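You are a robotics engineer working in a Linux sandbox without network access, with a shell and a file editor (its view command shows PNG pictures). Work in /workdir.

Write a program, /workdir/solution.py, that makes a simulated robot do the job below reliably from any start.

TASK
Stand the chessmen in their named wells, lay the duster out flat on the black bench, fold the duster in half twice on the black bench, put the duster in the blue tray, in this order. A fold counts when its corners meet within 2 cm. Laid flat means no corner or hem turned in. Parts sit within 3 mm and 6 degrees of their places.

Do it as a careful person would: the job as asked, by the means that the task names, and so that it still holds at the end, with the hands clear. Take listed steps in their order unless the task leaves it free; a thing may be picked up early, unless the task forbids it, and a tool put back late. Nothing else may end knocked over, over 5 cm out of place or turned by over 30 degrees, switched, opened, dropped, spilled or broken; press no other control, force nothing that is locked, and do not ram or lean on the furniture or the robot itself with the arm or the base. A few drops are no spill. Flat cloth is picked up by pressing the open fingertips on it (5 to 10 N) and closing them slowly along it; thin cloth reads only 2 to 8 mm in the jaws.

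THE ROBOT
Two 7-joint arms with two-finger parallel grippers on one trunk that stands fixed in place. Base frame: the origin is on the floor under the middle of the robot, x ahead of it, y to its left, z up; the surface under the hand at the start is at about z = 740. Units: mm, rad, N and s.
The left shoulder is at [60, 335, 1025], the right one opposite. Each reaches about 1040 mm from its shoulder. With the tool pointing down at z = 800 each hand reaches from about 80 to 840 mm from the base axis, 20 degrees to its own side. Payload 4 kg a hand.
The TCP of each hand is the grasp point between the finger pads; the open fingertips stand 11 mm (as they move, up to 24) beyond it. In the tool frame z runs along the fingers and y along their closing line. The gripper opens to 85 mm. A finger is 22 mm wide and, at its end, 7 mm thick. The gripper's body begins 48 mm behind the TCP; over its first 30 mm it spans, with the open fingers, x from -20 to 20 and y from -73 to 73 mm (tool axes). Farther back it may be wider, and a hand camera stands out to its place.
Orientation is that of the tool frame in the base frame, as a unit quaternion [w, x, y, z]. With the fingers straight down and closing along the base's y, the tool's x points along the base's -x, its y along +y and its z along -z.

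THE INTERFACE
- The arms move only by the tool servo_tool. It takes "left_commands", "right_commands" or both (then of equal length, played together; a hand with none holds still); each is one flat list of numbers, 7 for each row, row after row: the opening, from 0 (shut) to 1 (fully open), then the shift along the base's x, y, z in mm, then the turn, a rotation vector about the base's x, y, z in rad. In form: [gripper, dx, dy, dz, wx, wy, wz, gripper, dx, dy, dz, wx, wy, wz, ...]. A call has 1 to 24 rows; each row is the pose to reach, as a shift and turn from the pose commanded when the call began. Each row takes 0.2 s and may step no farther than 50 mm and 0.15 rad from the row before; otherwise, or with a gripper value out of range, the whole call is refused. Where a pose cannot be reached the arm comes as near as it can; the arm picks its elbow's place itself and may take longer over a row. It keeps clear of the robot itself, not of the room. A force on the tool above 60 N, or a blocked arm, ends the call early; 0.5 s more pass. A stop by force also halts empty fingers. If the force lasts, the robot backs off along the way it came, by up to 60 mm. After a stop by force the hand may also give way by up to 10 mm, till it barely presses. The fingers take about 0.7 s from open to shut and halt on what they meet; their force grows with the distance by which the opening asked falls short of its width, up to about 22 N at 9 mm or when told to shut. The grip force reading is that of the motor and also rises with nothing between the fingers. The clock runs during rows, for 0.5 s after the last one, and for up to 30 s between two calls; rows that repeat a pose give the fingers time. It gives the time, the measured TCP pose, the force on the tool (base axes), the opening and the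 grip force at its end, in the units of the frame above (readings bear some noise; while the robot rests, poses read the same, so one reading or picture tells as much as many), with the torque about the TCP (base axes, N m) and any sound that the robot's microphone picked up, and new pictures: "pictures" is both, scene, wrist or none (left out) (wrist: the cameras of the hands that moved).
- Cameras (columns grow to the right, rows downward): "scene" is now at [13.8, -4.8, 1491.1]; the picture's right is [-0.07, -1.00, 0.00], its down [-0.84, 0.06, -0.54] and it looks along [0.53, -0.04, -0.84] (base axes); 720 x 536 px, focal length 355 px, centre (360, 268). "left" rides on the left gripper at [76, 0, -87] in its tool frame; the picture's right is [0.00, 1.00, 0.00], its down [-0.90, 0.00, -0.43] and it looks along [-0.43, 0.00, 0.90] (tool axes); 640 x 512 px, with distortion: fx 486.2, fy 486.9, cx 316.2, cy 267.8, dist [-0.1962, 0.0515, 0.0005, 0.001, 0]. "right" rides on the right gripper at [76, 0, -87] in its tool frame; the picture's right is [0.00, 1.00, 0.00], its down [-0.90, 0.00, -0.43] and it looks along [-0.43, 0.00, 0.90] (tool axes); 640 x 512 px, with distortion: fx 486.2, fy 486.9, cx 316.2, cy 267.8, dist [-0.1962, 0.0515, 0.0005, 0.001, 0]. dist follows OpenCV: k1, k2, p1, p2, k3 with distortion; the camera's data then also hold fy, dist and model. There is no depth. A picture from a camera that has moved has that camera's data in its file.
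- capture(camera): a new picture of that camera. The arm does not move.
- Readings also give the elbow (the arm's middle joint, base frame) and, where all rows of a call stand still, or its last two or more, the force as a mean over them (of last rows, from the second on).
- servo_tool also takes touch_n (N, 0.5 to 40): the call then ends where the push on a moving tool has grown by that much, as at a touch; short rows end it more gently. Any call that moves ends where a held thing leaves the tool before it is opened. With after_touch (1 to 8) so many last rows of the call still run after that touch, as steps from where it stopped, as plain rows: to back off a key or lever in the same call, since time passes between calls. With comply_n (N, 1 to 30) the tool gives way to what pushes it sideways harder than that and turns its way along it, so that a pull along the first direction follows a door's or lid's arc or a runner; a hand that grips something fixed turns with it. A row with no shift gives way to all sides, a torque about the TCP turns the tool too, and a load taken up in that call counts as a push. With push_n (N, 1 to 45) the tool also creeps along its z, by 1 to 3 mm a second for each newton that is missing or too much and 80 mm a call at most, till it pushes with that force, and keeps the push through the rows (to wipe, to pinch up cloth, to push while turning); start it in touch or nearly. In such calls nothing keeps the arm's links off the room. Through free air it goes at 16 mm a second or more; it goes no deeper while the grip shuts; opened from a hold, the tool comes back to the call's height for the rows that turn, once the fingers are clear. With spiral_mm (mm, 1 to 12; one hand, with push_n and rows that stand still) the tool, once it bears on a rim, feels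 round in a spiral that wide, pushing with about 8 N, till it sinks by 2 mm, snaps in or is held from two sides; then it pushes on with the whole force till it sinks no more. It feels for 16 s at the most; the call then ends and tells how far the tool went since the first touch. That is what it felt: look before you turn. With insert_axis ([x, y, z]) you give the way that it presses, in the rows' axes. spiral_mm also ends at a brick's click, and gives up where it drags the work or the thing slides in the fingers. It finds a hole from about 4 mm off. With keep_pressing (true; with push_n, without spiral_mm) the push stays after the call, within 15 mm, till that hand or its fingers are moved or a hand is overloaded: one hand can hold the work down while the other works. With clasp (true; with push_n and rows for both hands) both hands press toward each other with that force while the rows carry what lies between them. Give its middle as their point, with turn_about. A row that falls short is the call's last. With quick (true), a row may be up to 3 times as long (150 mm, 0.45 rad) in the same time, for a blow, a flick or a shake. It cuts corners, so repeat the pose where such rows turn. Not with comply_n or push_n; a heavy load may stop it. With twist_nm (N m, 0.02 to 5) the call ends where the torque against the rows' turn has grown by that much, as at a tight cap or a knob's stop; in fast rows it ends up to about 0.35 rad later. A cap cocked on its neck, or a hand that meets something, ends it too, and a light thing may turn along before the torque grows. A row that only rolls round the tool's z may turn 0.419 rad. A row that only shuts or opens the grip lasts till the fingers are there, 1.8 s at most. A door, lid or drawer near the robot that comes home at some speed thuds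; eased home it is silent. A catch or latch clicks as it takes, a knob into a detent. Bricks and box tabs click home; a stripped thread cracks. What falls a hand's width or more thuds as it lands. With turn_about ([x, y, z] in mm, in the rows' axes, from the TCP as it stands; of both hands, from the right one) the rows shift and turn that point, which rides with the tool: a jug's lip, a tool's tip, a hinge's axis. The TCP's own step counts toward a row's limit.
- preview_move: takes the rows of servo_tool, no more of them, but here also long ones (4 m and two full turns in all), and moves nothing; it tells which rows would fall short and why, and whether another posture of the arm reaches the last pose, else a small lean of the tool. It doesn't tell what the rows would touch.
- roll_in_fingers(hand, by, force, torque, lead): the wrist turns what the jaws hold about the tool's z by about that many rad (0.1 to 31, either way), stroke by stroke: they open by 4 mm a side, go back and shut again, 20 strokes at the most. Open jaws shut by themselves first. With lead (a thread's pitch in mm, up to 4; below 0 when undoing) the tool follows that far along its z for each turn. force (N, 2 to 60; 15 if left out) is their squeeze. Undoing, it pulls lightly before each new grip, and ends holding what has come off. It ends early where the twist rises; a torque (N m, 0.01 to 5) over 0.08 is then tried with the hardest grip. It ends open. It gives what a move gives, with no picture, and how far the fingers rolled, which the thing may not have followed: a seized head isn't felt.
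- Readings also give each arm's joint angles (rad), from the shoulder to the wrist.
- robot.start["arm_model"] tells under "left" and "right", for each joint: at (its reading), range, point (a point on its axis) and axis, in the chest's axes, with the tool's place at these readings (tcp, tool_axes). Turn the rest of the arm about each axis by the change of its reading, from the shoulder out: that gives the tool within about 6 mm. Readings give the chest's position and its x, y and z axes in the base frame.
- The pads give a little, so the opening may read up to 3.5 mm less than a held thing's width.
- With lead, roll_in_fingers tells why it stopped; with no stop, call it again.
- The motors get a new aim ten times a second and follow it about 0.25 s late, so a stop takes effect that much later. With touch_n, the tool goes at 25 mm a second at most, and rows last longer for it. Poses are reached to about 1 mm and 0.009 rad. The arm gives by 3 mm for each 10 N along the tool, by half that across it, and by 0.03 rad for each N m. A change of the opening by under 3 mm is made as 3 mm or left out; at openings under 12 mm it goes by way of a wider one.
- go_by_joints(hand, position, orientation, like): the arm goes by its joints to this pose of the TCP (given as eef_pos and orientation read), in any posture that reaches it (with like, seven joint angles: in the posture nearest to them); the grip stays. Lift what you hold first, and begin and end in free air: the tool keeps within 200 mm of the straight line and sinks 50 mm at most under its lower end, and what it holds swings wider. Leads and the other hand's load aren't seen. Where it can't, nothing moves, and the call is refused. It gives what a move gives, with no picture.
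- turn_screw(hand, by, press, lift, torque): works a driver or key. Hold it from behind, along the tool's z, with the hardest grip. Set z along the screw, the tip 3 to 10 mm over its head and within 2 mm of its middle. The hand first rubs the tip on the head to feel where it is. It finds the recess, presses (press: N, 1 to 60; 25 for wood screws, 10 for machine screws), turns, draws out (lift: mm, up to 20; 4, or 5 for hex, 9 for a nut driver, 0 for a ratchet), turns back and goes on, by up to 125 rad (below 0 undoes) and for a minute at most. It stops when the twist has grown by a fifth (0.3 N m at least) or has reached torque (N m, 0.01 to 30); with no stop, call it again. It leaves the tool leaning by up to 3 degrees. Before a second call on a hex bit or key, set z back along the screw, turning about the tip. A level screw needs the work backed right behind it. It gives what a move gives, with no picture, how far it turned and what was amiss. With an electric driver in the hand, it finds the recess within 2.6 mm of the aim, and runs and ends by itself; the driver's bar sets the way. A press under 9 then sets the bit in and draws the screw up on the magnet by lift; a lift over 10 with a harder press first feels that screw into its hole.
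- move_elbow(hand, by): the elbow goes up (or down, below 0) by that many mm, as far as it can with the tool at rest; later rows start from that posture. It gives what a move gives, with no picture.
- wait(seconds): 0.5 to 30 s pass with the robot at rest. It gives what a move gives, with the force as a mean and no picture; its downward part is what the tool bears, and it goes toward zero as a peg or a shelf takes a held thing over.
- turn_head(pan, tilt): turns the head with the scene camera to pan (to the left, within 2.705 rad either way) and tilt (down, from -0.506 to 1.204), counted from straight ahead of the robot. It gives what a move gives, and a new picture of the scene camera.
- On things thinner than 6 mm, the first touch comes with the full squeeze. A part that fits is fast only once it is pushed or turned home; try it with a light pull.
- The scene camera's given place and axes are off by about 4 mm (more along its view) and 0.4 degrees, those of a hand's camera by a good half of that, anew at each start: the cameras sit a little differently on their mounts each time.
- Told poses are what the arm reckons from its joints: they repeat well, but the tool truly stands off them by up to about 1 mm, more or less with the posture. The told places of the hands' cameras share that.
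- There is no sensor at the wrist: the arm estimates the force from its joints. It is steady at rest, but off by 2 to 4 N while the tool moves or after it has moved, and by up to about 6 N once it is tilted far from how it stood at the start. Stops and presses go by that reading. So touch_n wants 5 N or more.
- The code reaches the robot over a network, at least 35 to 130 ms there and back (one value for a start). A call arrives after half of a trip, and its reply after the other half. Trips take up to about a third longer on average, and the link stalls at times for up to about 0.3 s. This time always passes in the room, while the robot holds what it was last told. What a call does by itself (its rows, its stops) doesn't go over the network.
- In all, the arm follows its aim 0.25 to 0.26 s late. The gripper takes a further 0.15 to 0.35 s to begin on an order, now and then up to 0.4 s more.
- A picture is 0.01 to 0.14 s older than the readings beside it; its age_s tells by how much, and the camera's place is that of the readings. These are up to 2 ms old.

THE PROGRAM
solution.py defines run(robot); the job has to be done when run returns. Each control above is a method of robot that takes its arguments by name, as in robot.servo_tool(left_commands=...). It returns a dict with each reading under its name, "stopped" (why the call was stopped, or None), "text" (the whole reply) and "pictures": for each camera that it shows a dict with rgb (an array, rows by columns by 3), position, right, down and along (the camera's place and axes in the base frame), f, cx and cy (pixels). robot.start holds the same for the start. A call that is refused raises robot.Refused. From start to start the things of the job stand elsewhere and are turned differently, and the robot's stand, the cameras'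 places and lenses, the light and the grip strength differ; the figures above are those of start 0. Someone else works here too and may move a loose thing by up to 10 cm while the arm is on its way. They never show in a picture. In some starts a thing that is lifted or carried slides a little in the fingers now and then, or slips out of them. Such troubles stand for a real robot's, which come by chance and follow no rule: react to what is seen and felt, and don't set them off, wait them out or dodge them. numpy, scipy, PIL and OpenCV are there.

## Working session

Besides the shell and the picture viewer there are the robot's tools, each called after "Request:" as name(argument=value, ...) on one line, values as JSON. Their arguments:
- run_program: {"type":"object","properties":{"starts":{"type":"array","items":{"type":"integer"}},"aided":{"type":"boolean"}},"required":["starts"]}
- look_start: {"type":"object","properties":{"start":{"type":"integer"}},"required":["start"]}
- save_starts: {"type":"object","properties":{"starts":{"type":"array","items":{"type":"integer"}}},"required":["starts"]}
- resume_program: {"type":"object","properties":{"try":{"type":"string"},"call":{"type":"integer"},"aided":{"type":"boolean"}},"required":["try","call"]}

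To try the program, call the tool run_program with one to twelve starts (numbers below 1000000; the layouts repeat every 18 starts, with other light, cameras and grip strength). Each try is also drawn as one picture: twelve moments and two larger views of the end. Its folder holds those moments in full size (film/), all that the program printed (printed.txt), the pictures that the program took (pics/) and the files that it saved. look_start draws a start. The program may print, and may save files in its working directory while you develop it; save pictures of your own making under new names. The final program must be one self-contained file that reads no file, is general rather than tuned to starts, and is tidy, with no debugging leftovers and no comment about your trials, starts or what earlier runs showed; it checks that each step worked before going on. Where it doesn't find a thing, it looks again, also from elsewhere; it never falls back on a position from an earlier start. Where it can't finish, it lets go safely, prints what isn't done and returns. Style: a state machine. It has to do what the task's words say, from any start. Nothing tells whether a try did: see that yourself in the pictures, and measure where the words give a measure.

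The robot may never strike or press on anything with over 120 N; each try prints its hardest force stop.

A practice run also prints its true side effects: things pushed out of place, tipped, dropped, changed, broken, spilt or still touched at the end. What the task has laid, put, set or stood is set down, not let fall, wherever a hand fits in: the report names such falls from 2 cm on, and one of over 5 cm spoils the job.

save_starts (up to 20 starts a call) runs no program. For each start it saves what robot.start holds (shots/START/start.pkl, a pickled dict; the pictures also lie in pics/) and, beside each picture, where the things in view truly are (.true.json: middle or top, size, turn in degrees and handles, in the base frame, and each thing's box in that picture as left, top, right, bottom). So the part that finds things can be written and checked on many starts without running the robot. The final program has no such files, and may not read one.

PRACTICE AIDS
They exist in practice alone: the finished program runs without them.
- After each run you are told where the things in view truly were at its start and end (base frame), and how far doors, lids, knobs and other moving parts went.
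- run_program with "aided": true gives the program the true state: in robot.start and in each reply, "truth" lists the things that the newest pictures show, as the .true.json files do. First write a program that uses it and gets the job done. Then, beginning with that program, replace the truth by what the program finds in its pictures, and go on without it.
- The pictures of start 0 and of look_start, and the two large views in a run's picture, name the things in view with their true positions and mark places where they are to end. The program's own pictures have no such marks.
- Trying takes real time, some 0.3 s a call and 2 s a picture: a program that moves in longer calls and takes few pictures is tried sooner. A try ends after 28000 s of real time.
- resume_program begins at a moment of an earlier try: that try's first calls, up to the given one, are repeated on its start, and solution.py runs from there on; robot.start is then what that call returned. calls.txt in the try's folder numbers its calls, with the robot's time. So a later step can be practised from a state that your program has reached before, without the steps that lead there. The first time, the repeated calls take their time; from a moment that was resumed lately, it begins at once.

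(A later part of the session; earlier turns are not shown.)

View /workdir/pics/m.png

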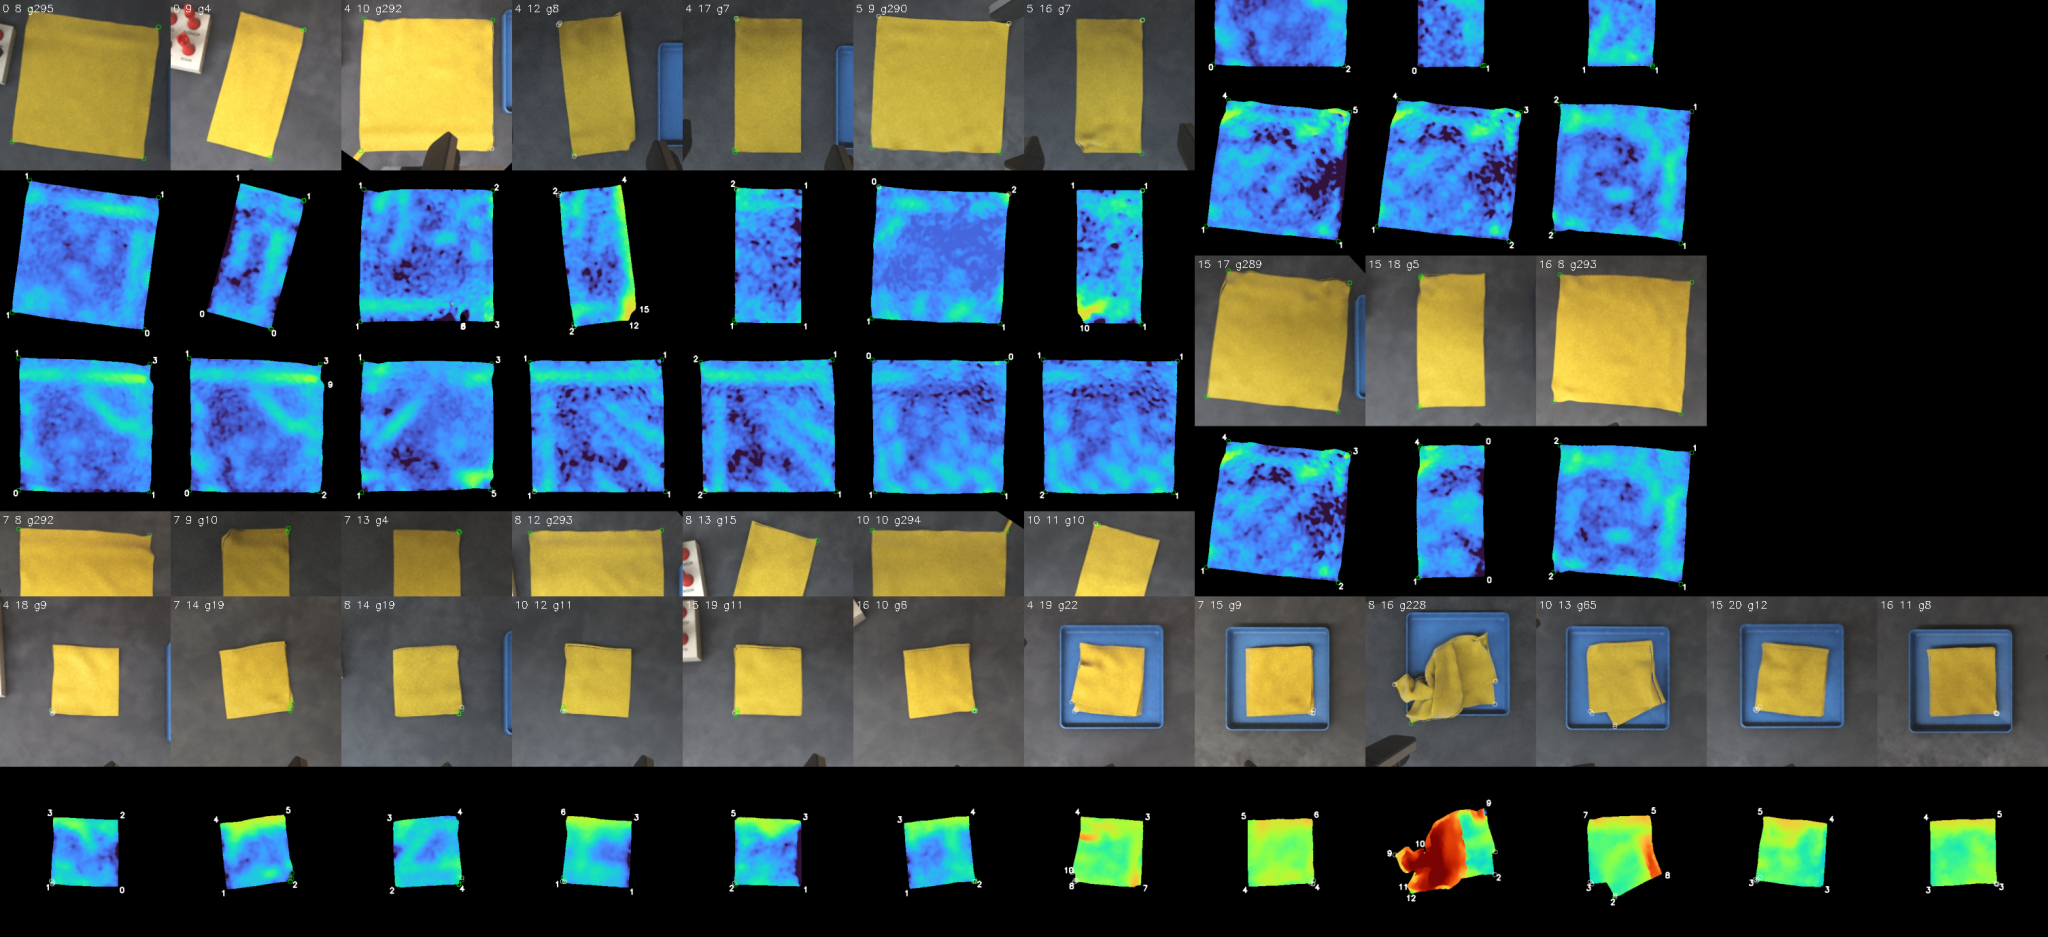

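```bash
cd /workdir && wc -l src/*.py && cat src/m_clothjob.py
```

```text
    78 src/a_head.py
   207 src/b_arm.py
    63 src/c_view.py
   102 src/d_colour.py
   234 src/e_chess.py
   198 src/f_stand.py
   123 src/g_hand.py
   213 src/h_duster.py
   172 src/j_workplace.py
   448 src/k_chessjob.py
   761 src/m_clothjob.py
   100 src/z_job.py
  2699 total


# ---------------------------------------------------------------- handling the duster

PRESS = 7.0
HEM = [31, 44]
SCAN_HEIGHT, SCAN_RADIUS = 440.0, 95.0
CAMERA_TILT = 0.445
UPRIGHT = np.zeros(3)
HANG = 123.0  # how far the folded duster hangs from the fingertips
ONTO_BENCH = ((220, 158, 0), (205, 132, 0.1), (120, 93, 0.4), (68, 58, 0.7), (28, 28, 0.9), (0, 9, 1),
              (-32, 14, 1), (-46, 50, 1))
INTO_TRAY = ((215, 170, 0), (205, 137, 0), (140, 126, 0.2), (85, 76, 0.5), (28, 35, 0.9), (0, 15, 1),
             (-25, 26, 1), (-40, 59, 1))
TRAY_STANCES = ((0.9, 340), (2.4, 300), (3.9, 340), (5.4, 270))


class Hold:
    """Where and how a hand pinches the duster."""

    def __init__(self, arm, place, body, opening, pleat=None, step=0.0):
        self.arm, self.place, self.opening = arm, np.array(place, float), opening
        self.body = body          # the way from the fingers into the cloth
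        self.pleat = body if pleat is None else pleat
        self.yaw = bearing(self.pleat)
        self.turn = 0.0           # how far the hand turns before it lets go
        self.step = step          # how much higher the inner finger stands, where the outer one is on the bench

    def pose(self, rise=0.0):
        """The hand over the hold; far out it leans, in the way that keeps both fingertips level."""
        for lean in (0, 0.1, -0.1, 0.2, -0.2, 0.3, -0.3):
            frame = turn(at_height(-left_of(self.body) * self.step / self.opening, 0)) @ tool_frame(self.yaw, lean)
            position = at_height(self.place, BENCH_Z + 11 * abs(lean) + self.step)
            position -= fingertip_reach(self.opening) * frame[:, 2]
            if np.linalg.norm(position + 110 * UP - WRIST_TO_TCP * frame[:, 2] - self.arm.shoulder) < 712:
                break
        return position + rise * UP, frame

    def stance(self, rise, lean, ahead=0.0):
        """The hand with its shut fingertips over the hold, or ahead of it, and swung toward the cloth's body."""
        frame = turn(at_height(-lean * left_of(self.body), 0)) @ tool_frame(self.yaw)
        return at_height(self.place + ahead * self.body, BENCH_Z + rise) - fingertip_reach(0) * frame[:, 2], frame

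    def giving_way(self, middle):
        """The shift during the pinch that keeps the inner finger as far from `middle` as it was."""
        if self.step:
            return self.body * self.opening / 2
        toward = unit(middle - self.place)
        room = max(np.linalg.norm(middle - self.place) - 62, 0)
        return toward * min(abs(toward @ left_of(self.pleat)) * self.opening / 2, room)

    def spreading(self, frame, forward, outward):
        """Steps (opening, shift) in which the jaws open and move on, so that the cloth stays taut."""
        ways = np.array([forward, outward])
        shares = np.abs(ways @ frame[:2, 1])
        steps = [(opening, shares * opening / 2) for opening in np.linspace(14, self.opening, 4)]
        steps += [(self.opening, shares * self.opening / 2 + further) for further in ((7, 2), (14, 4), (21, 6))]
        return [(opening, at_height(gone @ ways, 0)) for opening, gone in steps]


def fingertip_pose(arm, tip, frame):
    """The shut hand's pose with its fingertips at `tip`, leaning from `frame` only as far as reach demands."""
    axis = np.cross(-UP, at_height(unit(tip[:2] - arm.shoulder[:2]), 0))
    for swing in itertools.chain([0], *((a, -a) for a in np.radians(np.arange(2, 62, 2)))):
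        leaning = turn(swing * axis) @ frame
        position = tip - fingertip_reach(0) * leaning[:, 2] + 11 * abs(leaning[2, 0]) * UP
        if 280 < np.linalg.norm(position - WRIST_TO_TCP * leaning[:, 2] - arm.shoulder) < 695:
            break
    return position, leaning


class Carry:
    """One hold, or two (left, right) that are moved like the ends of a bar.

    A station is the bar's middle, the fingertips' height over the bench, the share of the
    bar's swing and of the hands' turns that is done, and the hands' lean.
    """

    def __init__(self, holds, swing=0.0):
        self.holds, self.swing = holds, swing
        self.arms = [hold.arm for hold in holds]
        self.width = np.linalg.norm(holds[0].place - holds[-1].place)

    @property
    def middle(self):
        return (self.holds[0].place + self.holds[-1].place) / 2

    def bar(self, share=1.0):
        return heading(bearing(self.holds[0].place - self.holds[-1].place) + share * self.swing)

    def end(self, hold):
        return 0 if len(self.holds) == 1 else 1 if hold is self.holds[0] else -1

    def poses(self, hold, stations):
        half = self.end(hold) * self.width / 2
        return [fingertip_pose(hold.arm, at_height(middle + half * self.bar(share), BENCH_Z + rise),
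                               turn(lean) @ tool_frame(hold.yaw + share * hold.turn))
                for middle, rise, share, lean in stations]

    def ways(self, stations):
        return {hold.arm: self.poses(hold, stations) for hold in self.holds}

    def follow_hands(self):
        """Takes the holds' places, and the width between them, from where the fingertips are."""
        for hold in self.holds:
            hold.place = hold.arm.fingertips[:2]
        self.width = np.linalg.norm(self.holds[0].place - self.holds[-1].place)

    def rising(self, goal, rise):
        """Stations that lift what is held and bring it over a place."""
        return [(self.middle + gone * (goal - self.middle), 30 + climbed * (rise - 30), gone, UPRIGHT)
                for climbed, gone in ((0.5, 0), (0.8, 0.15), (0.95, 0.4), (1, 0.7), (1, 1))]


def middle_of(places):
    return (places.min(0) + places.max(0)) / 2


def find_front_edge(view):
    """The x of the bench's front edge: its lit top begins behind its shaded face."""
    plan = Plan((170, -240), (450, 240), 2.0)
    shade = np.log(np.median(plan.of(view, view.rgb[..., 2]), 1) + 5)
    return plan.points[ndimage.gaussian_filter1d(shade, 1.5, order=1).argmax(), 0, 0] + 8


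class Handling(Workplace):
    """Ways to look at the duster, to pinch it, to carry it and to let it go."""

    def __init__(self, robot):
        super().__init__(robot)
        self.lane = self.shape = None

    def measure_tray(self, stances):
        """Looks at the tray with the right hand's camera; returns the views that agree on it."""
        arm, views = self.right, []
        for view, _ in self.overviews((480, -250)):
            tray = search_tray(view)
            if tray:
                break
        else:
            raise Setback('the tray is not to be seen')
        self.tray, arm.grip = tray, FULL_OPENING
        for roll, distance in stances:
            yaws = bearing(tray.centre - arm.shoulder[:2]) + roll + np.array([0, 0.3, -0.3, 0.6, -0.6])
            poses = self.look_poses(arm, tray.place((0, 0)), distance, 0.2, yaws, lean=-0.2)
            if poses:
                self.travel(arm, *poses[0][1:])
                view = self.body.look('right')
                seen = PlateView(Tray, view, fingers_in(view, arm))
                found = seen.fit(search_tray(view) or tray, (14, 7, 4, 2, 1.5), free_height=3)
                flog('tray view',found.pose,found.support,len(seen.which)) #DBG
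                if found.support > 0.6:
                    if np.linalg.norm(found.centre - tray.centre) > 20:
                        views = []
                    self.tray = tray = found
                    views.append(seen)
        return views

    def calibrate_on_tray(self):
        """Measures the tray from all round, and with it the right hand camera's mounting."""
        views = self.measure_tray(TRAY_STANCES)
        if len(views) < 3:
            raise Setback('the tray could not be measured')
        self.body.mount_errors['right'], self.tray, _ = calibrate_camera(views, self.tray)
        flog('tray',self.body.mount_errors['right'][:3],np.degrees(self.body.mount_errors['right'][3:])*10,self.tray.pose,'front',self.front) #DBG

    def choose_lane(self):
        """Finds a clear place for the flat duster, with a run-up behind it."""
        front = self.front
        square = Plan((-SIDE / 2, -SIDE / 2), (SIDE / 2 + 1, SIDE / 2 + 1), SIDE / 10).points.reshape(-1, 2)
        run_up = Plan((SIDE / 2, -SIDE / 2), (330, SIDE / 2 + 1), SIDE / 10).points.reshape(-1, 2)
        best = (np.inf, None)
        for pose in itertools.product(front + np.arange(176, 275, 14), np.arange(-250, 100, 7),
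                                      np.radians([-15, -8, 0, 8])):
            lane = Plate(*pose)
            lying, swept = lane.place(square, BENCH_Z), lane.place(run_up, BENCH_Z)
            gaps = [self.tray.distance(lying).min() * 1.5, self.stand.distance(lying).min(),
                    self.stand.distance(swept).min() + 15, (lying[:, 0].min() - front) * 1.5,
                    *(np.linalg.norm(lying[:, :2] - place, axis=1).min() - 30 for place in self.loose_places())]
            cost = np.sum(np.exp(-np.array(gaps) / 25)) + (abs(pose[1] + 40) + 4 * abs(pose[0] - 470)) / 2000 + abs(pose[2]) / 3
            if cost < best[0]:
                best = (cost, lane)
        self.lane = lane = best[1]
        lane.front, lane.back = (front - lane.centre[0]) - abs(np.tan(lane.yaw)) * SIDE / 2, 330.0
        if self.leaflet:
            local = lane.local(self.leaflet.points)
            lane.back = min([lane.back, *local[np.abs(local[:, 1]) < SIDE / 2 + 15, 0] - 20])
        flog('lane',lane.pose,np.degrees(lane.yaw),lane.front,lane.back,best[0]) #DBG

    def spot_duster(self):
        """Rough places on the duster, by the head camera."""
        for view, _ in self.overviews((480, -40)):
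            for pixels in blobs(yellow_mask(view), 150):
                places = view.on_plane(pixels, BENCH_Z + 10)[:, :2]
                if BENCH_PLAN.holds(places.mean(0)):
                    return places
        raise Setback('the duster is not to be seen')

    def stand_by(self, arm):
        """The pose where a hand waits, clear of the duster and of the other hand's view."""
        position = np.array([450.0, -70.0 + 450.0 * arm.side, 1000.0])
        return position, tool_frame(bearing(arm.shoulder - position), -0.2)

    def scan(self, centre):
        """Looks down on the duster from four places with a hand camera."""
        options = []
        for arm, yaw in itertools.product(self.body.arms, np.arange(24) * np.pi / 12):
            poses = []
            for corner in range(4):
                aside = at_height(SCAN_RADIUS * heading(yaw + np.pi / 4 + corner * np.pi / 2), 0)
                frame = turn(np.cross(UP, aside) / SCAN_HEIGHT) @ tool_frame(yaw + 0.12 * (corner - 1.5), -CAMERA_TILT)
                eye = at_height(centre + 38 * heading(yaw), BENCH_Z + SCAN_HEIGHT) + aside
                poses.append((eye - frame @ CAMERA_IN_TOOL, frame))
            cost = max(arm.strain(*pose) for pose in poses) + 0.05 * self.effort(arm, *poses[0])
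            cost += 0.15 * abs(np.cos(2 * yaw))
            options.append((cost + 10 * (arm.name not in self.body.mount_errors), arm, poses))
        cost, arm, poses = min(options, key=lambda option: option[0])
        other = self.body.other(arm)
        flog('scan by',arm.name,cost) #DBG
        arm.grip = FULL_OPENING
        away = other.path([self.stand_by(other)])
        self.body.play({arm: arm.path([(None, None)] * min(len(away) - 1, 3) + poses[:1]), other: away})
        other.straighten()
        self.shape = Shape(self.look_from(arm, poses), centre)
        arm.straighten()
        dump(self, centre) #DBG
        return self.shape

    def look_from(self, arm, poses):
        views, hidden = [], []
        for pose in poses:
            if np.linalg.norm(pose[0] - arm.position) > 5:
                arm.move(pose)
            views.append(self.body.look(arm.name))
            hidden.append(fingers_in(views[-1], arm))
        self.last_views=views,hidden #DBG
        return Stereo(views, hidden)

    def examine_at(self, centre):
        """Scans the duster where it should be, and looks for it afresh if it is not there."""
        try:
            if np.linalg.norm(self.scan(centre).centre - centre) > 70:
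                self.scan(self.shape.centre)
        except Setback:
            self.scan(middle_of(self.spot_duster()))
        return self.shape

    def hand_risk(self, arm, poses, obstacles):
        """How hard it is for an arm to pass through these poses; infinite if it cannot."""
        rolls = [arm.posture(*pose)[2] for pose in poses]
        strain = max(arm.strain(*pose) for pose in poses)
        if strain > 1.05 or np.abs(np.diff(rolls)).max() > 2:
            return np.inf
        gap = min(hand_clearance(*pose, 26, obstacles) for pose in poses)
        return np.inf if gap < 6 else 1.5 * strain ** 2 + 3 / gap

    def arrange(self, carry, stations, turns):
        """Gives each hand its best yaw and turn (cost, angle) for the stations; tells the cost."""
        obstacles, choices = self.obstacles(), []
        for hold, options in zip(carry.holds, turns):
            choices.append([])
            for hold.yaw in bearing(hold.pleat) + np.array([0, np.pi]):
                if hold.place[0] < self.front + 32 or hand_clearance(*hold.pose(), hold.opening, obstacles) < 7:
                    continue
                for cost, hold.turn in options:
                    poses = [hold.pose(), hold.pose(110), *carry.poses(hold, stations)]
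                    cost += self.hand_risk(hold.arm, poses, obstacles)
                    if cost < np.inf:
                        choices[-1].append((cost, hold.yaw, hold.turn, poses))
                        break
        best = (np.inf, ())
        for choice in itertools.product(*choices):
            cost = sum(option[0] for option in choice)
            if len(choice) > 1 and cost < best[0]:
                gap = min(self.body.gap_between(dict(zip(carry.arms, pair)))
                          for pair in zip(choice[0][3], choice[1][3]))
                cost += np.inf if gap < 104 else max(150 - gap, 0) / 30
            best = min(best, (cost, choice), key=lambda option: option[0])
        for hold, (_, yaw, angle, _) in zip(carry.holds, best[1]):
            hold.yaw, hold.turn = yaw, angle
        return best[0]

    def glide(self, ways, step=30.0):
        """Moves the hands in step through their waypoints (position, frame)."""
        paths = {arm: [(arm.grip, arm.position, arm.frame)] for arm in ways}
        for goals in zip(*ways.values()):
            legs = [(path, goal - path[-1][1], rotvec_of(frame @ path[-1][2].T))
                    for path, (goal, frame) in zip(paths.values(), goals)]
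            count = int(np.ceil(max(max(np.linalg.norm(shift) / step, np.linalg.norm(rotvec) / 0.13, 1)
< truncated lines 304-540 >
...re = abs(along @ self.lane.axes[:, 1]) > 0.7 and shape.area < self.last_area + 0.02 * SIDE ** 2
            cost += shape.folds_facing(along) / 40 + 6 * as_before
        return cost

    def laying(self, trail, length):
        """Stations that drag the hanging duster down onto the lane, or in over the bench's front edge."""
        lane = self.lane
        if trail > 0:
            end = max(SIDE / 2 + 18 - length, lane.front + 95)
            start = min(end + length + 145, lane.back)
            profile = [(start, length + 45), (start - 10, length - 10), (start - 110, length - 75),
                       (end + 100, 45), (end - 12, 26), (end, 11)]
        else:
            edge = lane.front
            end = np.clip(edge + length + 25, SIDE / 2 - 62, max(650 - lane.centre[0], SIDE / 2 - 62))
            profile = [(edge - 35, length + 45), (edge - 35, 100), (edge + 30, 45), (end - 50, 28),
                       (end + 12, 26), (end, 11)]
        return [(lane.place((along, 0), BENCH_Z)[:2], rise, 1, UPRIGHT) for along, rise in profile]

    def plan_spread(self, spots, arms, trail=None):
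        """Cost, carry and stations for hanging the duster by one or two spots and laying it out."""
        a, b = spots[0], spots[-1]
        hems = [a.hems[1], b.hems[0]] if self.shape.joined(a, b) else [None, None]
        holds = sorted(map(self.hold_at, arms, spots, hems), key=lambda hold: -hold.arm.side)
        carry, (forward, across) = Carry(holds), self.lane.axes.T
        if len(holds) > 1:
            carry.swing = wrap(bearing(across) - bearing(carry.bar(0)))
            ahead = -left_of(carry.bar(0))
            sides = [hold.body @ ahead for hold in holds]
            trail = np.sign(sum(sides) + 0.004 * (self.shape.centre - carry.middle) @ ahead)
            tips = {arm: spot.is_tip for arm, spot in zip(arms, spots)}
            goals = [forward * (np.sign(side) if abs(side) > 0.3 else trail) - across * hold.arm.side * tips[hold.arm]
                     for hold, side in zip(holds, sides)]
            angles = [carry.swing if hems[0] is not None else wrap(bearing(goal) - hold.yaw)
                      for goal, hold in zip(goals, holds)]
        else:
            angles = [wrap(bearing(forward * trail) - holds[0].yaw)]
        turns = [[(2 * abs(angle) * (1 - share), angle * share) for share in (1, 0.75, 0.5, 0.25)] for angle in angles]
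        by_corners = len(spots) > 1 and all(spot.is_tip and spot.doubt < 6 for spot in spots)
        length = 255 if by_corners else 310 if len(spots) > 1 else 350
        rising = carry.rising(self.lane.place((120 if trail > 0 else -100, 0), BENCH_Z)[:2], length + 70)
        laying = self.laying(trail, length)
        return self.arrange(carry, rising + laying, turns) + 0.8 * (trail > 0), carry, rising, laying

    def best_spread(self):
        tips, best = self.shape.tips()[:7], (np.inf,)
        corners = [tip for tip in tips if tip.doubt < 4]
        options = [(14 + min(tip.doubt, 3.5 + 0.3 * tip.doubt) + 15 * max(self.shape.area / SIDE ** 2 - 0.45, 0) - 1.5 * trail,
                    [tip], [arm], trail) for tip in tips[:4] for arm in self.body.arms for trail in (-1, 1)]
        for a, b in itertools.permutations(tips + self.shape.hems(), 2):
            cost = self.pair_cost(a, b, corners)
            options += [(cost, [a, b], arms, None) for arms in (self.body.arms, self.body.arms[::-1])
                        if cost < np.inf and arms[0].side * unit(a.place - b.place) @ self.lane.axes[:, 1] > -0.45]
        options = [(cost + self.whim(), *option) for cost, *option in options]
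        for count, (cost, *option) in enumerate(sorted(options, key=lambda option: option[0])):
            if cost + 1 >= best[0]:
                break
            if count > 60 and len(option[0]) > 1 and not all(spot.is_tip for spot in option[0]) and count % 5:
                continue
            extra, *plan = self.plan_spread(*option)
            if cost + extra < best[0]:
                best = (cost + extra, *plan)
                self.note=''.join('c' if p.is_tip else 'h' for p in option[0])+('-' if plan[2][0][0][0]<plan[2][-1][0][0] else '+'); self.note=self.note.upper() if self.shape.joined(option[0][0],option[0][-1]) else self.note; said=(cost,extra,self.note,*[(p.place.round().tolist(),round(p.doubt,1)) for p in option[0]]) #DBG
        if best[0] < np.inf: flog(' spread',*said) #DBG
        return best[1:]

    def spread(self):
        """Hangs the duster by the best spots that show, and drags it out over the lane."""
        plan, self.last_area = self.best_spread(), self.shape.area
        if not plan:
            return self.move_duster
        carry, rising, laying = plan
        self.pick_up(carry)
        self.glide(carry.ways(rising), 40)
        self.check_grip(carry)
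        if len(carry.holds) > 1:
            self.stretch(carry, 300)
            self.glide(carry.ways(rising[-1:]))
        self.shake(carry)
        forward = unit(laying[-1][0] - laying[0][0])
        self.glide(carry.ways(self.fit_in(carry, laying, forward)), 28)
        self.unpinch(carry, forward)
        self.note+=f'{carry.width:.0f}' #DBG
        return self.laid(self.lane.centre)

    def crowding(self, middle, travel, half):
        """High if a cloth of these half sizes, lying here, would be near the stand, the tray or the edge."""
        points = Plate(*middle, bearing(travel)).place(edge_model(np.array(half), 0)[0], BENCH_Z)
        gaps = [self.tray.distance(points).min(), self.stand.distance(points).min(), points[:, 0].min() - self.front]
        return 8 * np.sum(np.exp(-np.array(gaps) / 14))

    def plan_hanging(self, holds, end, travel, lean, profile):
        """Cost, carry and stations for hanging the duster by a crease and laying it down behind the hands.

        The profile tells how far before their end and how high the fingertips pass, and with what share of the
        lean. Its last two stations come after the fingers have opened.
        """
        carry, axis = Carry([copy.copy(hold) for hold in holds]), at_height(lean * left_of(travel), 0)
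        carry.swing = wrap(bearing(left_of(travel)) - bearing(holds[0].pleat), np.pi)
        stations = [(end - back * travel, rise, 1, share * axis) for back, rise, share in profile]
        laying, leaving = stations[:-2], stations[-2:]
        start, top, _, first_lean = laying[0]
        rising = [(carry.middle, 70, 0, UPRIGHT), (carry.middle, top, 0, UPRIGHT)]
        rising += [(carry.middle + gone * (start - carry.middle), top, gone, gone * first_lean) for gone in (0.25, 0.5, 0.75, 1)]
        cost = self.arrange(carry, rising + laying + leaving, [[(0, carry.swing)]] * 2)
        if cost < np.inf:
            twist = max(abs(frame[2, 0]) for hold in carry.holds for _, frame in carry.poses(hold, laying))
            cost += 0.5 * abs(carry.swing) + 2 * (0.5 - lean) + 14 * max(twist - 0.2, 0)
        return cost, carry, rising, laying, leaving

    def best_hanging(self, options):
        """The way of travel and the plan that cost least; an option is a cost and plan_hanging's arguments."""
        best = (np.inf,)
        for extra, *option in sorted(options, key=lambda option: option[0]):
            if extra + 0.5 < best[0]:
                cost, *plan = self.plan_hanging(*option)
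                cost += extra + self.whim()
                if cost < best[0]:
                    best = (cost, option[2], *plan)
                    said=(cost,extra,len(option[0]),option[1],round(np.degrees(bearing(option[2]))),option[3],round(np.degrees(plan[0].swing))) #DBG
        if best[0] == np.inf:
            raise Setback('the hands cannot take the duster where it lies')
        flog(' hang',*said) #DBG
        return best[1:]

    def hang_and_lay(self, carry, rising, laying, leaving, opening):
        """Lifts the held crease, lays the duster down behind it, and slips the fingers off forward."""
        self.glide(carry.ways(rising), 25)
        SNAP(self,'hang') #DBG
        self.check_grip(carry)
        self.glide(carry.ways(laying), 20)
        SNAP(self,'laid') #DBG
        for arm in carry.arms:
            arm.grip = opening
        self.body.servo({arm: [[opening / FULL_OPENING, 0, 0, 0, 0, 0, 0]] * 2 for arm in carry.arms})
        self.glide(carry.ways(leaving), 14)
        self.glide(carry.ways([(leaving[-1][0], 170, 1, UPRIGHT)]), 40)

    def fold_places(self, ways, shifts, half):
        """Cost, hands' end, way of travel and lean for laying the folded duster, of these half sizes, near the lane."""
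        for (extra, angle), shift, lean in itertools.product(ways, shifts, (0.5, 0.3, 0.1)):
            travel = heading(np.radians(angle))
            goal = self.lane.centre + shift[0] * travel + shift[1] * left_of(travel)
            extra += self.crowding(goal, travel, half) + self.crowding(goal - 90 * travel, travel, half) / 2
            yield extra + np.linalg.norm(goal - (490, -20)) / 150, goal + (HANG - SIDE / 4) * travel, travel, lean

    def side_middles(self):
        corners = self.shape.corners()
        return (corners + np.roll(corners, -1, 0)) / 2

    def first_fold(self):
        """Pinches the middles of two opposite hems, lifts them, and lays the two halves down together."""
        middles, options = self.side_middles(), []
        ways = [(0, -90), (0, 90), (0.5, -105), (0.5, 75), (0.5, -75), (0.5, 105)]
        shifts, places = list(itertools.product((0, 28, 55), (0, 35, -35))), []
        for extra, end, travel, lean in self.fold_places(ways, shifts, (SIDE / 4, SIDE / 2)):
            room = self.arch_holds(end + 23 * travel, end - HANG * travel)[1]
            places.append((extra + max(35 - room, 0) ** 2 / 100, end, travel, lean))
        for ends in zip(middles, np.roll(middles, 2, 0)):
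            if unit(ends[0] - ends[1])[1] > -0.3:
                holds = [Hold(arm, end + 17 * unit(other - end), unit(other - end), 44)
                         for arm, end, other in zip(self.body.arms, ends, ends[::-1])]
                options += [(extra, holds, *place, ONTO_BENCH) for extra, *place in places]
        travel, carry, rising, laying, leaving = self.best_hanging(options)
        self.pick_up(carry)
        self.hang_and_lay(carry, rising, laying, leaving, 16)
        self.creases = [travel]
        return self.laid(laying[-1][0] - 50 * travel)

    def arch_holds(self, crease, hems):
        """The lifting and the catching hold, by the middles of the crease and of the open hems, and the room they have."""
        along, obstacles = unit(hems - crease), self.obstacles()
        arm = self.left if along[1] < 0 else self.right
        lifting, catching = Hold(arm, crease + 8 * along, along, 54), Hold(self.body.other(arm), hems - 21 * along, -along, 60)
        poses = lifting.stance(0, 0), lifting.stance(56, 0.3), catching.stance(9, 0.3)
        return [lifting, catching], min(hand_clearance(*pose, 60, obstacles) for pose in poses)

    def second_fold(self):
        """Takes the folded duster by the middles of its crease and of its open hems, and draws it in
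        over the bench's front edge, which strokes the hanging corners back."""
        middles, options = self.side_middles(), []
        k = np.argmax(middles @ self.creases[0])
        holds, room = self.arch_holds(middles[k], middles[k - 2])
        if room < 7:
            raise Setback('the hands have no room for the second fold')
        order = holds[0].arm.side
        shifts = list(itertools.product((0, -50), (0, 50, 100)))
        for extra, end, travel, lean in self.fold_places([(0, 0), (0.7, -12), (0.7, 12)], shifts, (SIDE / 4, SIDE / 4)):
            edge = (end[0] - self.front + 75 * abs(travel[1])) / travel[0]
            profile = [(edge + 35, HANG + 45, 0.6), (edge + 35, 75, 0.6), (edge - 30, 48, 0.7), (28, 30, 0.9), (0, 11, 1),
                       (-32, 15, 1), (-46, 50, 1)]
            options.append((extra, holds[::order], end, travel, lean, profile))
        travel, carry, rising, laying, leaving = self.best_hanging(options)
        self.take_both_layers(carry, *carry.holds[::order])
        self.hang_and_lay(carry, rising[1:], laying, leaving, 24)
        self.creases = [heading(bearing(self.creases[0]) + carry.swing), travel]
        return self.laid(laying[-1][0] - 50 * travel)

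    def take_both_layers(self, carry, lifting, catching):
        """A pinch at the open hems would take the upper layer only. So one hand pinches the crease and lifts,
        till both layers rise in an arch between the other hand's open fingers, which then shut on it."""
        self.hover([lifting, catching], [lifting.pose(110), catching.stance(110, 0.3)])
        self.take_up([lifting], lifts=(3, 6))
        self.glide({catching.arm: [catching.stance(9, 0.3)]}, 20)
        self.glide({lifting.arm: [lifting.stance(56, 0.3, 7)]}, 6)
        self.glide({catching.arm: [catching.stance(18, 0.3)]}, 6)
        SNAP(self,'arch',catching.arm) #DBG
        catching.arm.set_grip(14, 4)
        catching.arm.set_grip(0)
        SNAP(self,'caught',catching.arm) #DBG
        if catching.arm.opening < 0.7 * lifting.arm.opening:
            raise Setback('the arch could not be gripped')
        self.glide({hold.arm: [hold.stance(90, 0, 6)] for hold in carry.holds}, 12)
        self.stretch(carry, carry.width + 4)
        carry.width -= 2

    def put_in_tray(self):
        """Scoops up the second crease, by both ends if both hands reach the tray, and draws the duster in over its rim."""
        corners, options = self.shape.corners(), []
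        sides = np.roll(corners, -1, 0) - corners
        k = np.argmin([left_of(unit(side)) @ self.creases[1] for side in sides])
        along, middle = unit(sides[k]), corners[k] + sides[k] / 2 + 7 * left_of(unit(sides[k]))
        inward, half = left_of(along), max(np.linalg.norm(sides[k]) / 2 - 15, 57) * np.sign(along[1])
        to_hems = -22 * np.sign(along @ self.creases[0])
        square = self.tray.yaw + np.pi / 2 * round((bearing(-inward) - self.tray.yaw) / (np.pi / 2))
        for extra, arms, offsets in ((0, self.body.arms, (half, -half)), (5, [self.right], [to_hems]), (7, [self.left], [to_hems])):
            holds = [Hold(arm, middle + offset * along, inward, 34, along, step=4) for arm, offset in zip(arms, offsets)]
            for slant, lean, aside in itertools.product((0, -0.12), (0.5, 0.3, 0.1), (0, 12)):
                travel = heading(square + slant)
                end = self.tray.centre + (0, aside) + 51 * travel + np.mean(offsets) * left_of(travel)
                options.append((extra + 4 * abs(slant) + aside / 30, holds, end, travel, lean, INTO_TRAY))
        travel, carry, rising, laying, leaving = self.best_hanging(options)
        self.pick_up(carry)
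        self.hang_and_lay(carry, rising, laying, leaving, 24)
        self.creases = [heading(bearing(side) + carry.swing) for side in self.creases]
        return self.laid(self.tray.centre)
```

```bash
cd /workdir && sed -n 298,545p src/m_clothjob.py
```

```text
        self.body.servo({h.arm: [[h.arm.grip / FULL_OPENING, 0, 0, 0, 0, 0, 0]] * 8 for h in holds},
                        push_n=force)

    def hover(self, holds, poses):
        """Brings the open hands to poses over their holds, and makes sure that the duster is still there."""
        for arm in self.body.arms:
            if all(hold.arm is not arm for hold in holds):
                self.travel(arm, *self.stand_by(arm))
        for hold, pose in sorted(zip(holds, poses), key=lambda pair: np.linalg.norm(pair[0].arm.position - pair[1][0])):
            hold.arm.grip = hold.opening
            self.travel(hold.arm, *pose)
            if len(holds) > 1:
                hold.arm.raise_elbow()
        view = self.body.look(hold.arm.name)
        if self.shape.has_moved(view, fingers_in(view, hold.arm) | arms_in(view, [self.body.other(hold.arm)])):
            raise Setback('the duster is not where it was')

    def pinch(self, holds, middle, lifts):
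        """Presses the open fingertips on the cloth and closes them along it.

        Meanwhile each hand gives way toward `middle`, so that two do not pull at each other.
        """
        for hold in holds:
            hold.arm.grip = hold.opening
        self.glide({h.arm: [h.pose(35)] for h in holds})
        self.glide({h.arm: [h.pose(6)] for h in holds}, 10)
        self.press(holds)
        count, rows = int(max(hold.opening for hold in holds) / 9), {}
        for hold in holds:
            openings, way = [*np.linspace(hold.opening, 15, count)[1:], 0], hold.giving_way(middle)
            rows[hold.arm] = [[o / FULL_OPENING, *way * (1 - o / hold.opening), 0, 0, 0, 0] for o in openings]
            hold.arm.grip = 0.0
        self.body.servo(rows, push_n=PRESS)
        self.body.servo({h.arm: [[0, 0, 0, rise, 0, 0, 0] for rise in lifts] for h in holds})
        for h in holds: flog('  pinched',h.arm.name,h.place,h.opening,h.arm.opening) #DBG

    def take_up(self, holds, lifts=(6, 14, 22, 30)):
        """Pinches at all the holds, deeper in the cloth where it fails."""
        missing, middle = holds, np.mean([hold.place for hold in holds], 0)
        for _ in range(3):
            self.pinch(missing, middle, lifts)
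            missing = [hold for hold in holds if hold.arm.opening < 1.55]
            if not missing:
                return
            for hold in missing:
                hold.place, hold.opening = hold.place + (3 if hold.step else 6) * hold.body, hold.opening + 7
                hold.arm.set_grip(hold.opening)
        raise Setback('the duster could not be pinched')

    def pick_up(self, carry):
        self.hover(carry.holds, [hold.pose(110) for hold in carry.holds])
        self.take_up(carry.holds)
        carry.follow_hands()

    def check_grip(self, carry):
        if min(arm.opening for arm in carry.arms) < 0.9:
            raise Setback('the duster slipped from the fingers')

    def tension(self):
        bar = unit(self.left.position - self.right.position)
        return (self.right.reading('contact_force') - self.left.reading('contact_force')) @ bar / 2

    def stretch(self, carry, widest):
        """Draws the hands apart, step by step, until the cloth between them is just taut."""
        for _ in range(30):
            apart = self.left.position - self.right.position
            carry.width, tension = np.linalg.norm(apart), self.tension()
            if tension > 3.2 or carry.width > widest:
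                break
            self.body.servo({arm: [[0, *3 * arm.side * unit(apart), 0, 0, 0]] for arm in carry.arms})
            self.check_grip(carry)
        flog('  stretched',carry.width,tension,self.left.opening,self.right.opening) #DBG
        carry.width -= max(tension - 2.5, 0)

    def shake(self, carry):
        swing = at_height(45 * left_of(carry.bar()), 0)
        rows = [[0, *(k * swing), 0, 0, 0] for k in (1, 1, -1, -1, 1, 1, -1, -1, 0, 0, 0, 0, 0)]
        self.body.servo({arm: rows for arm in carry.arms}, quick=True)

    def unpinch(self, carry, forward):
        """Presses the fingertips down and opens them, which spreads the pleat again."""
        self.press(carry.holds, 5.0)
        rows = {}
        for hold in carry.holds:
            steps = hold.spreading(hold.arm.frame, forward, carry.end(hold) * carry.bar())
            rows[hold.arm] = [[opening / FULL_OPENING, *shift, 0, 0, 0] for opening, shift in steps]
            hold.arm.grip = hold.opening
        self.body.servo(rows, push_n=5.0)
        self.body.servo({arm: [[arm.grip / FULL_OPENING, 0, 0, rise, 0, 0, 0]
                               for rise in (10, 25, 60, 100, 140)] for arm in carry.arms})

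    def fit_in(self, carry, laying, forward):
        """Shifts the stations aside, and narrows the hands if need be, till they have room to let go."""
        obstacles = self.obstacles()

        def room(hold, stations):
            poses = carry.poses(hold, stations)
            position, frame = poses[-1]
            opening, shift = hold.spreading(frame, forward, carry.end(hold) * carry.bar())[-1]
            passing = min(hand_clearance(a + t * (b - a), frame, 0, obstacles)
                          for (a, _), (b, _) in zip(poses, poses[1:]) for t in (0.3, 0.6, 1))
            return min(passing, hand_clearance(position + shift, frame, opening, obstacles))

        for carry.width in carry.width - np.array([0, 10, 20, 35, 50]) * (carry.width > 200):
            for aside in (0, 7, -7, 14, -14, 21, -21, 30, -30):
                stations = [(middle + aside * self.lane.axes[:, 1], *rest) for middle, *rest in laying]
                if min(room(hold, stations[-4:]) for hold in carry.holds) > 7:
                    flog('  fit in',aside,carry.width) #DBG
                    return stations
        raise Setback('there is no room to lay the duster down')

    def clear_place(self, coming_from):
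        """A free place on the bench for the duster in a heap, with a free way to it."""
        places = Plan((self.front + 150, -300), (640, 160), 15.0).points.reshape(-1, 2)
        gaps = [plate.distance(places) for plate in (self.stand, self.tray) if plate]
        for man in self.loose_places():
            gaps.append(np.linalg.norm(places - man, axis=1) - 30)
            gaps.append(np.min([np.linalg.norm(coming_from + t * (places - coming_from) - man, axis=1)
                                for t in (0.25, 0.5, 0.75)], 0) + 60)
        costs = np.sum(np.exp(-np.array(gaps) / 50), 0) + np.linalg.norm(places - (480, -60), axis=1) / 2500
        return places[costs.argmin()]

    def put_down(self):
        """Lowers the duster onto a free place, if a hand holds it, and opens that hand."""
        holding = [arm for arm in self.body.arms if arm.grip == 0 and arm.opening > 0.9]
        for arm in self.body.arms:
            if arm not in holding and arm.grip == 0:
                arm.set_grip(30)
        if not holding:
            return
        if len(holding) == 1:
            other = self.body.other(holding[0])
            self.travel(other, *self.stand_by(other))
        middle = np.mean([arm.fingertips for arm in holding], 0)
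        goal = self.clear_place(middle[:2])
        high = max(middle[2], BENCH_Z + 260)
        shifts = [(middle[:2], high), (goal + (50, 0), high), (goal - (30, 0), BENCH_Z + 30)]
        self.glide({arm: [fingertip_pose(arm, at_height(arm.fingertips[:2] - middle[:2] + place, height),
                                         tool_frame(swing_and_yaw(arm.frame)[1]))
                          for place, height in shifts] for arm in holding})
        for arm in holding:
            arm.set_grip(30)


class Cloth(Handling):
    """States that lay out, fold and put away the duster."""

    def __init__(self, robot):
        super().__init__(robot)
        self.last_area = 0.0
        self.creases = []     # for each fold made so far, the side of the duster that its crease is on
        self.expected = None  # where the duster should be

    def find_duster(self):
        """Looks where the duster and the things around it are, and chooses a place to lay it out."""
        self.heap = None
        if self.failures or self.loose_places():
            self.survey_bench()
        self.measure_tray(TRAY_STANCES[1:2])
        self.choose_lane()
        self.expected = middle_of(self.spot_duster())
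        return self.examine

    def examine(self):
        """Scans the duster and decides on the next step. Ends the work if it lies folded in the tray."""
        shape, folds = self.examine_at(self.expected), len(self.creases)
        if shape.untidiness(folds) > 1 or self.failures > 3:
            self.creases = []
            return self.move_duster if self.tray.distance(shape.centre) < 0 else self.spread
        if folds < 2:
            return (self.first_fold, self.second_fold)[folds]
        self.measure_tray(TRAY_STANCES[1:2])
        flog('  tray margin',self.tray.distance(shape.outline).max()) #DBG
        return None if self.tray.distance(shape.outline).max() < -4 else self.put_in_tray

    def laid(self, place):
        """Notes that a step went through, and goes on to look at its result."""
        self.expected, self.failures = place, 0
        return self.examine

    def move_duster(self):
        """Lifts the duster by any place that the fingers can get at, and lays it on a free place."""
        shape, obstacles, options = self.shape, self.obstacles(), []
        depth = ndimage.distance_transform_edt(shape.mask)[::12, ::12]
        places = shape.plan.points[::12, ::12][depth > min(25, 0.7 * depth.max())]
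        for place, arm in itertools.product(places, self.body.arms):
            cost = shape.height_at(place) / 15 + np.linalg.norm(place - shape.centre) / 30
            for way in heading(bearing(place - arm.shoulder[:2]) + np.arange(1, 5) * np.pi / 4).T:
                hold = Hold(arm, place, way, 56)
                gap = hand_clearance(*hold.pose(), hold.opening, obstacles)
                if gap > 9:
                    options.append((cost + 60 / gap + 3 * arm.strain(*hold.pose()), hold))
        for _, hold in sorted(options, key=lambda option: option[0] + self.whim()):
            carry, goal = Carry([hold]), self.clear_place(hold.place)
            stations = [(place, rise, 1, UPRIGHT) for place, rise in (
                (hold.place, 180), (hold.place, 350), (goal + (70, 0), 350), (goal + (40, 0), 190), (goal - (45, 0), 18))]
            if self.arrange(carry, stations, [[(abs(angle), angle) for angle in (0, 0.8, -0.8)]]) < np.inf:
                self.pick_up(carry)
                self.glide(carry.ways(stations), 30)
                self.unpinch(carry, heading(np.pi))
                return self.laid(goal)
        raise Setback('the duster is out of reach')

    @staticmethod
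    def hold_at(arm, spot, hem=None):
        """A pinch near a spot. Its pleat runs along the `hem` that the hands share, else into the cloth."""
        if hem is None:
            inset, opening = (40, 56) if spot.is_tip else (16, 46)
            return Hold(arm, spot.place + inset * spot.inward, spot.inward, opening)
        across = left_of(hem) * np.sign(left_of(hem) @ spot.inward)
        return Hold(arm, spot.place + HEM[0] * across + 16 * spot.is_tip * hem, spot.inward, HEM[1], hem)

    def pair_cost(self, a, b, corners):
        """Low for two spots, `b` counter-clockwise from `a`, that are likely to lie on one hem."""
        shape, length, along = self.shape, np.linalg.norm(b.place - a.place), unit(b.place - a.place)
        if length < 120:
            return np.inf
        cost = sum(min(spot.doubt, 3.5 + 0.3 * spot.doubt) for spot in (a, b))
        if shape.joined(a, b):
            cost += (2 + 2 * (shape.area > 0.85 * SIDE ** 2)) * (2 - a.is_tip - b.is_tip) - length / 45
        elif a.is_tip and b.is_tip and not shape.joined(b, a):
            facing = min(a.inward @ along, -b.inward @ along)
            cost += 4 - min(length, SIDE) / 70 + 20 * max(facing - 0.8, 0) + 8 * (length > SIDE + 12)
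        elif not (a.is_tip or b.is_tip) and any(shape.joined(a, c) and shape.joined(c, b) for c in corners):
            cost += 10 - length / 70
        else:
            return np.inf
        if shape.area > 0.7 * SIDE ** 2:
            as_before = abs(along @ self.lane.axes[:, 1]) > 0.7 and shape.area < self.last_area + 0.02 * SIDE ** 2
            cost += shape.folds_facing(along) / 40 + 6 * as_before
        return cost

    def laying(self, trail, length):
        """Stations that drag the hanging duster down onto the lane, or in over the bench's front edge."""
        lane = self.lane
        if trail > 0:
            end = max(SIDE / 2 + 18 - length, lane.front + 95)
            start = min(end + length + 145, lane.back)
            profile = [(start, length + 45), (start - 10, length - 10), (start - 110, length - 75),
                       (end + 100, 45), (end - 12, 26), (end, 11)]
        else:
            edge = lane.front
            end = np.clip(edge + length + 25, SIDE / 2 - 62, max(650 - lane.centre[0], SIDE / 2 - 62))
            profile = [(edge - 35, length + 45), (edge - 35, 100), (edge + 30, 45), (end - 50, 28),
                       (end + 12, 26), (end, 11)]
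        return [(lane.place((along, 0), BENCH_Z)[:2], rise, 1, UPRIGHT) for along, rise in profile]

    def plan_spread(self, spots, arms, trail=None):
```

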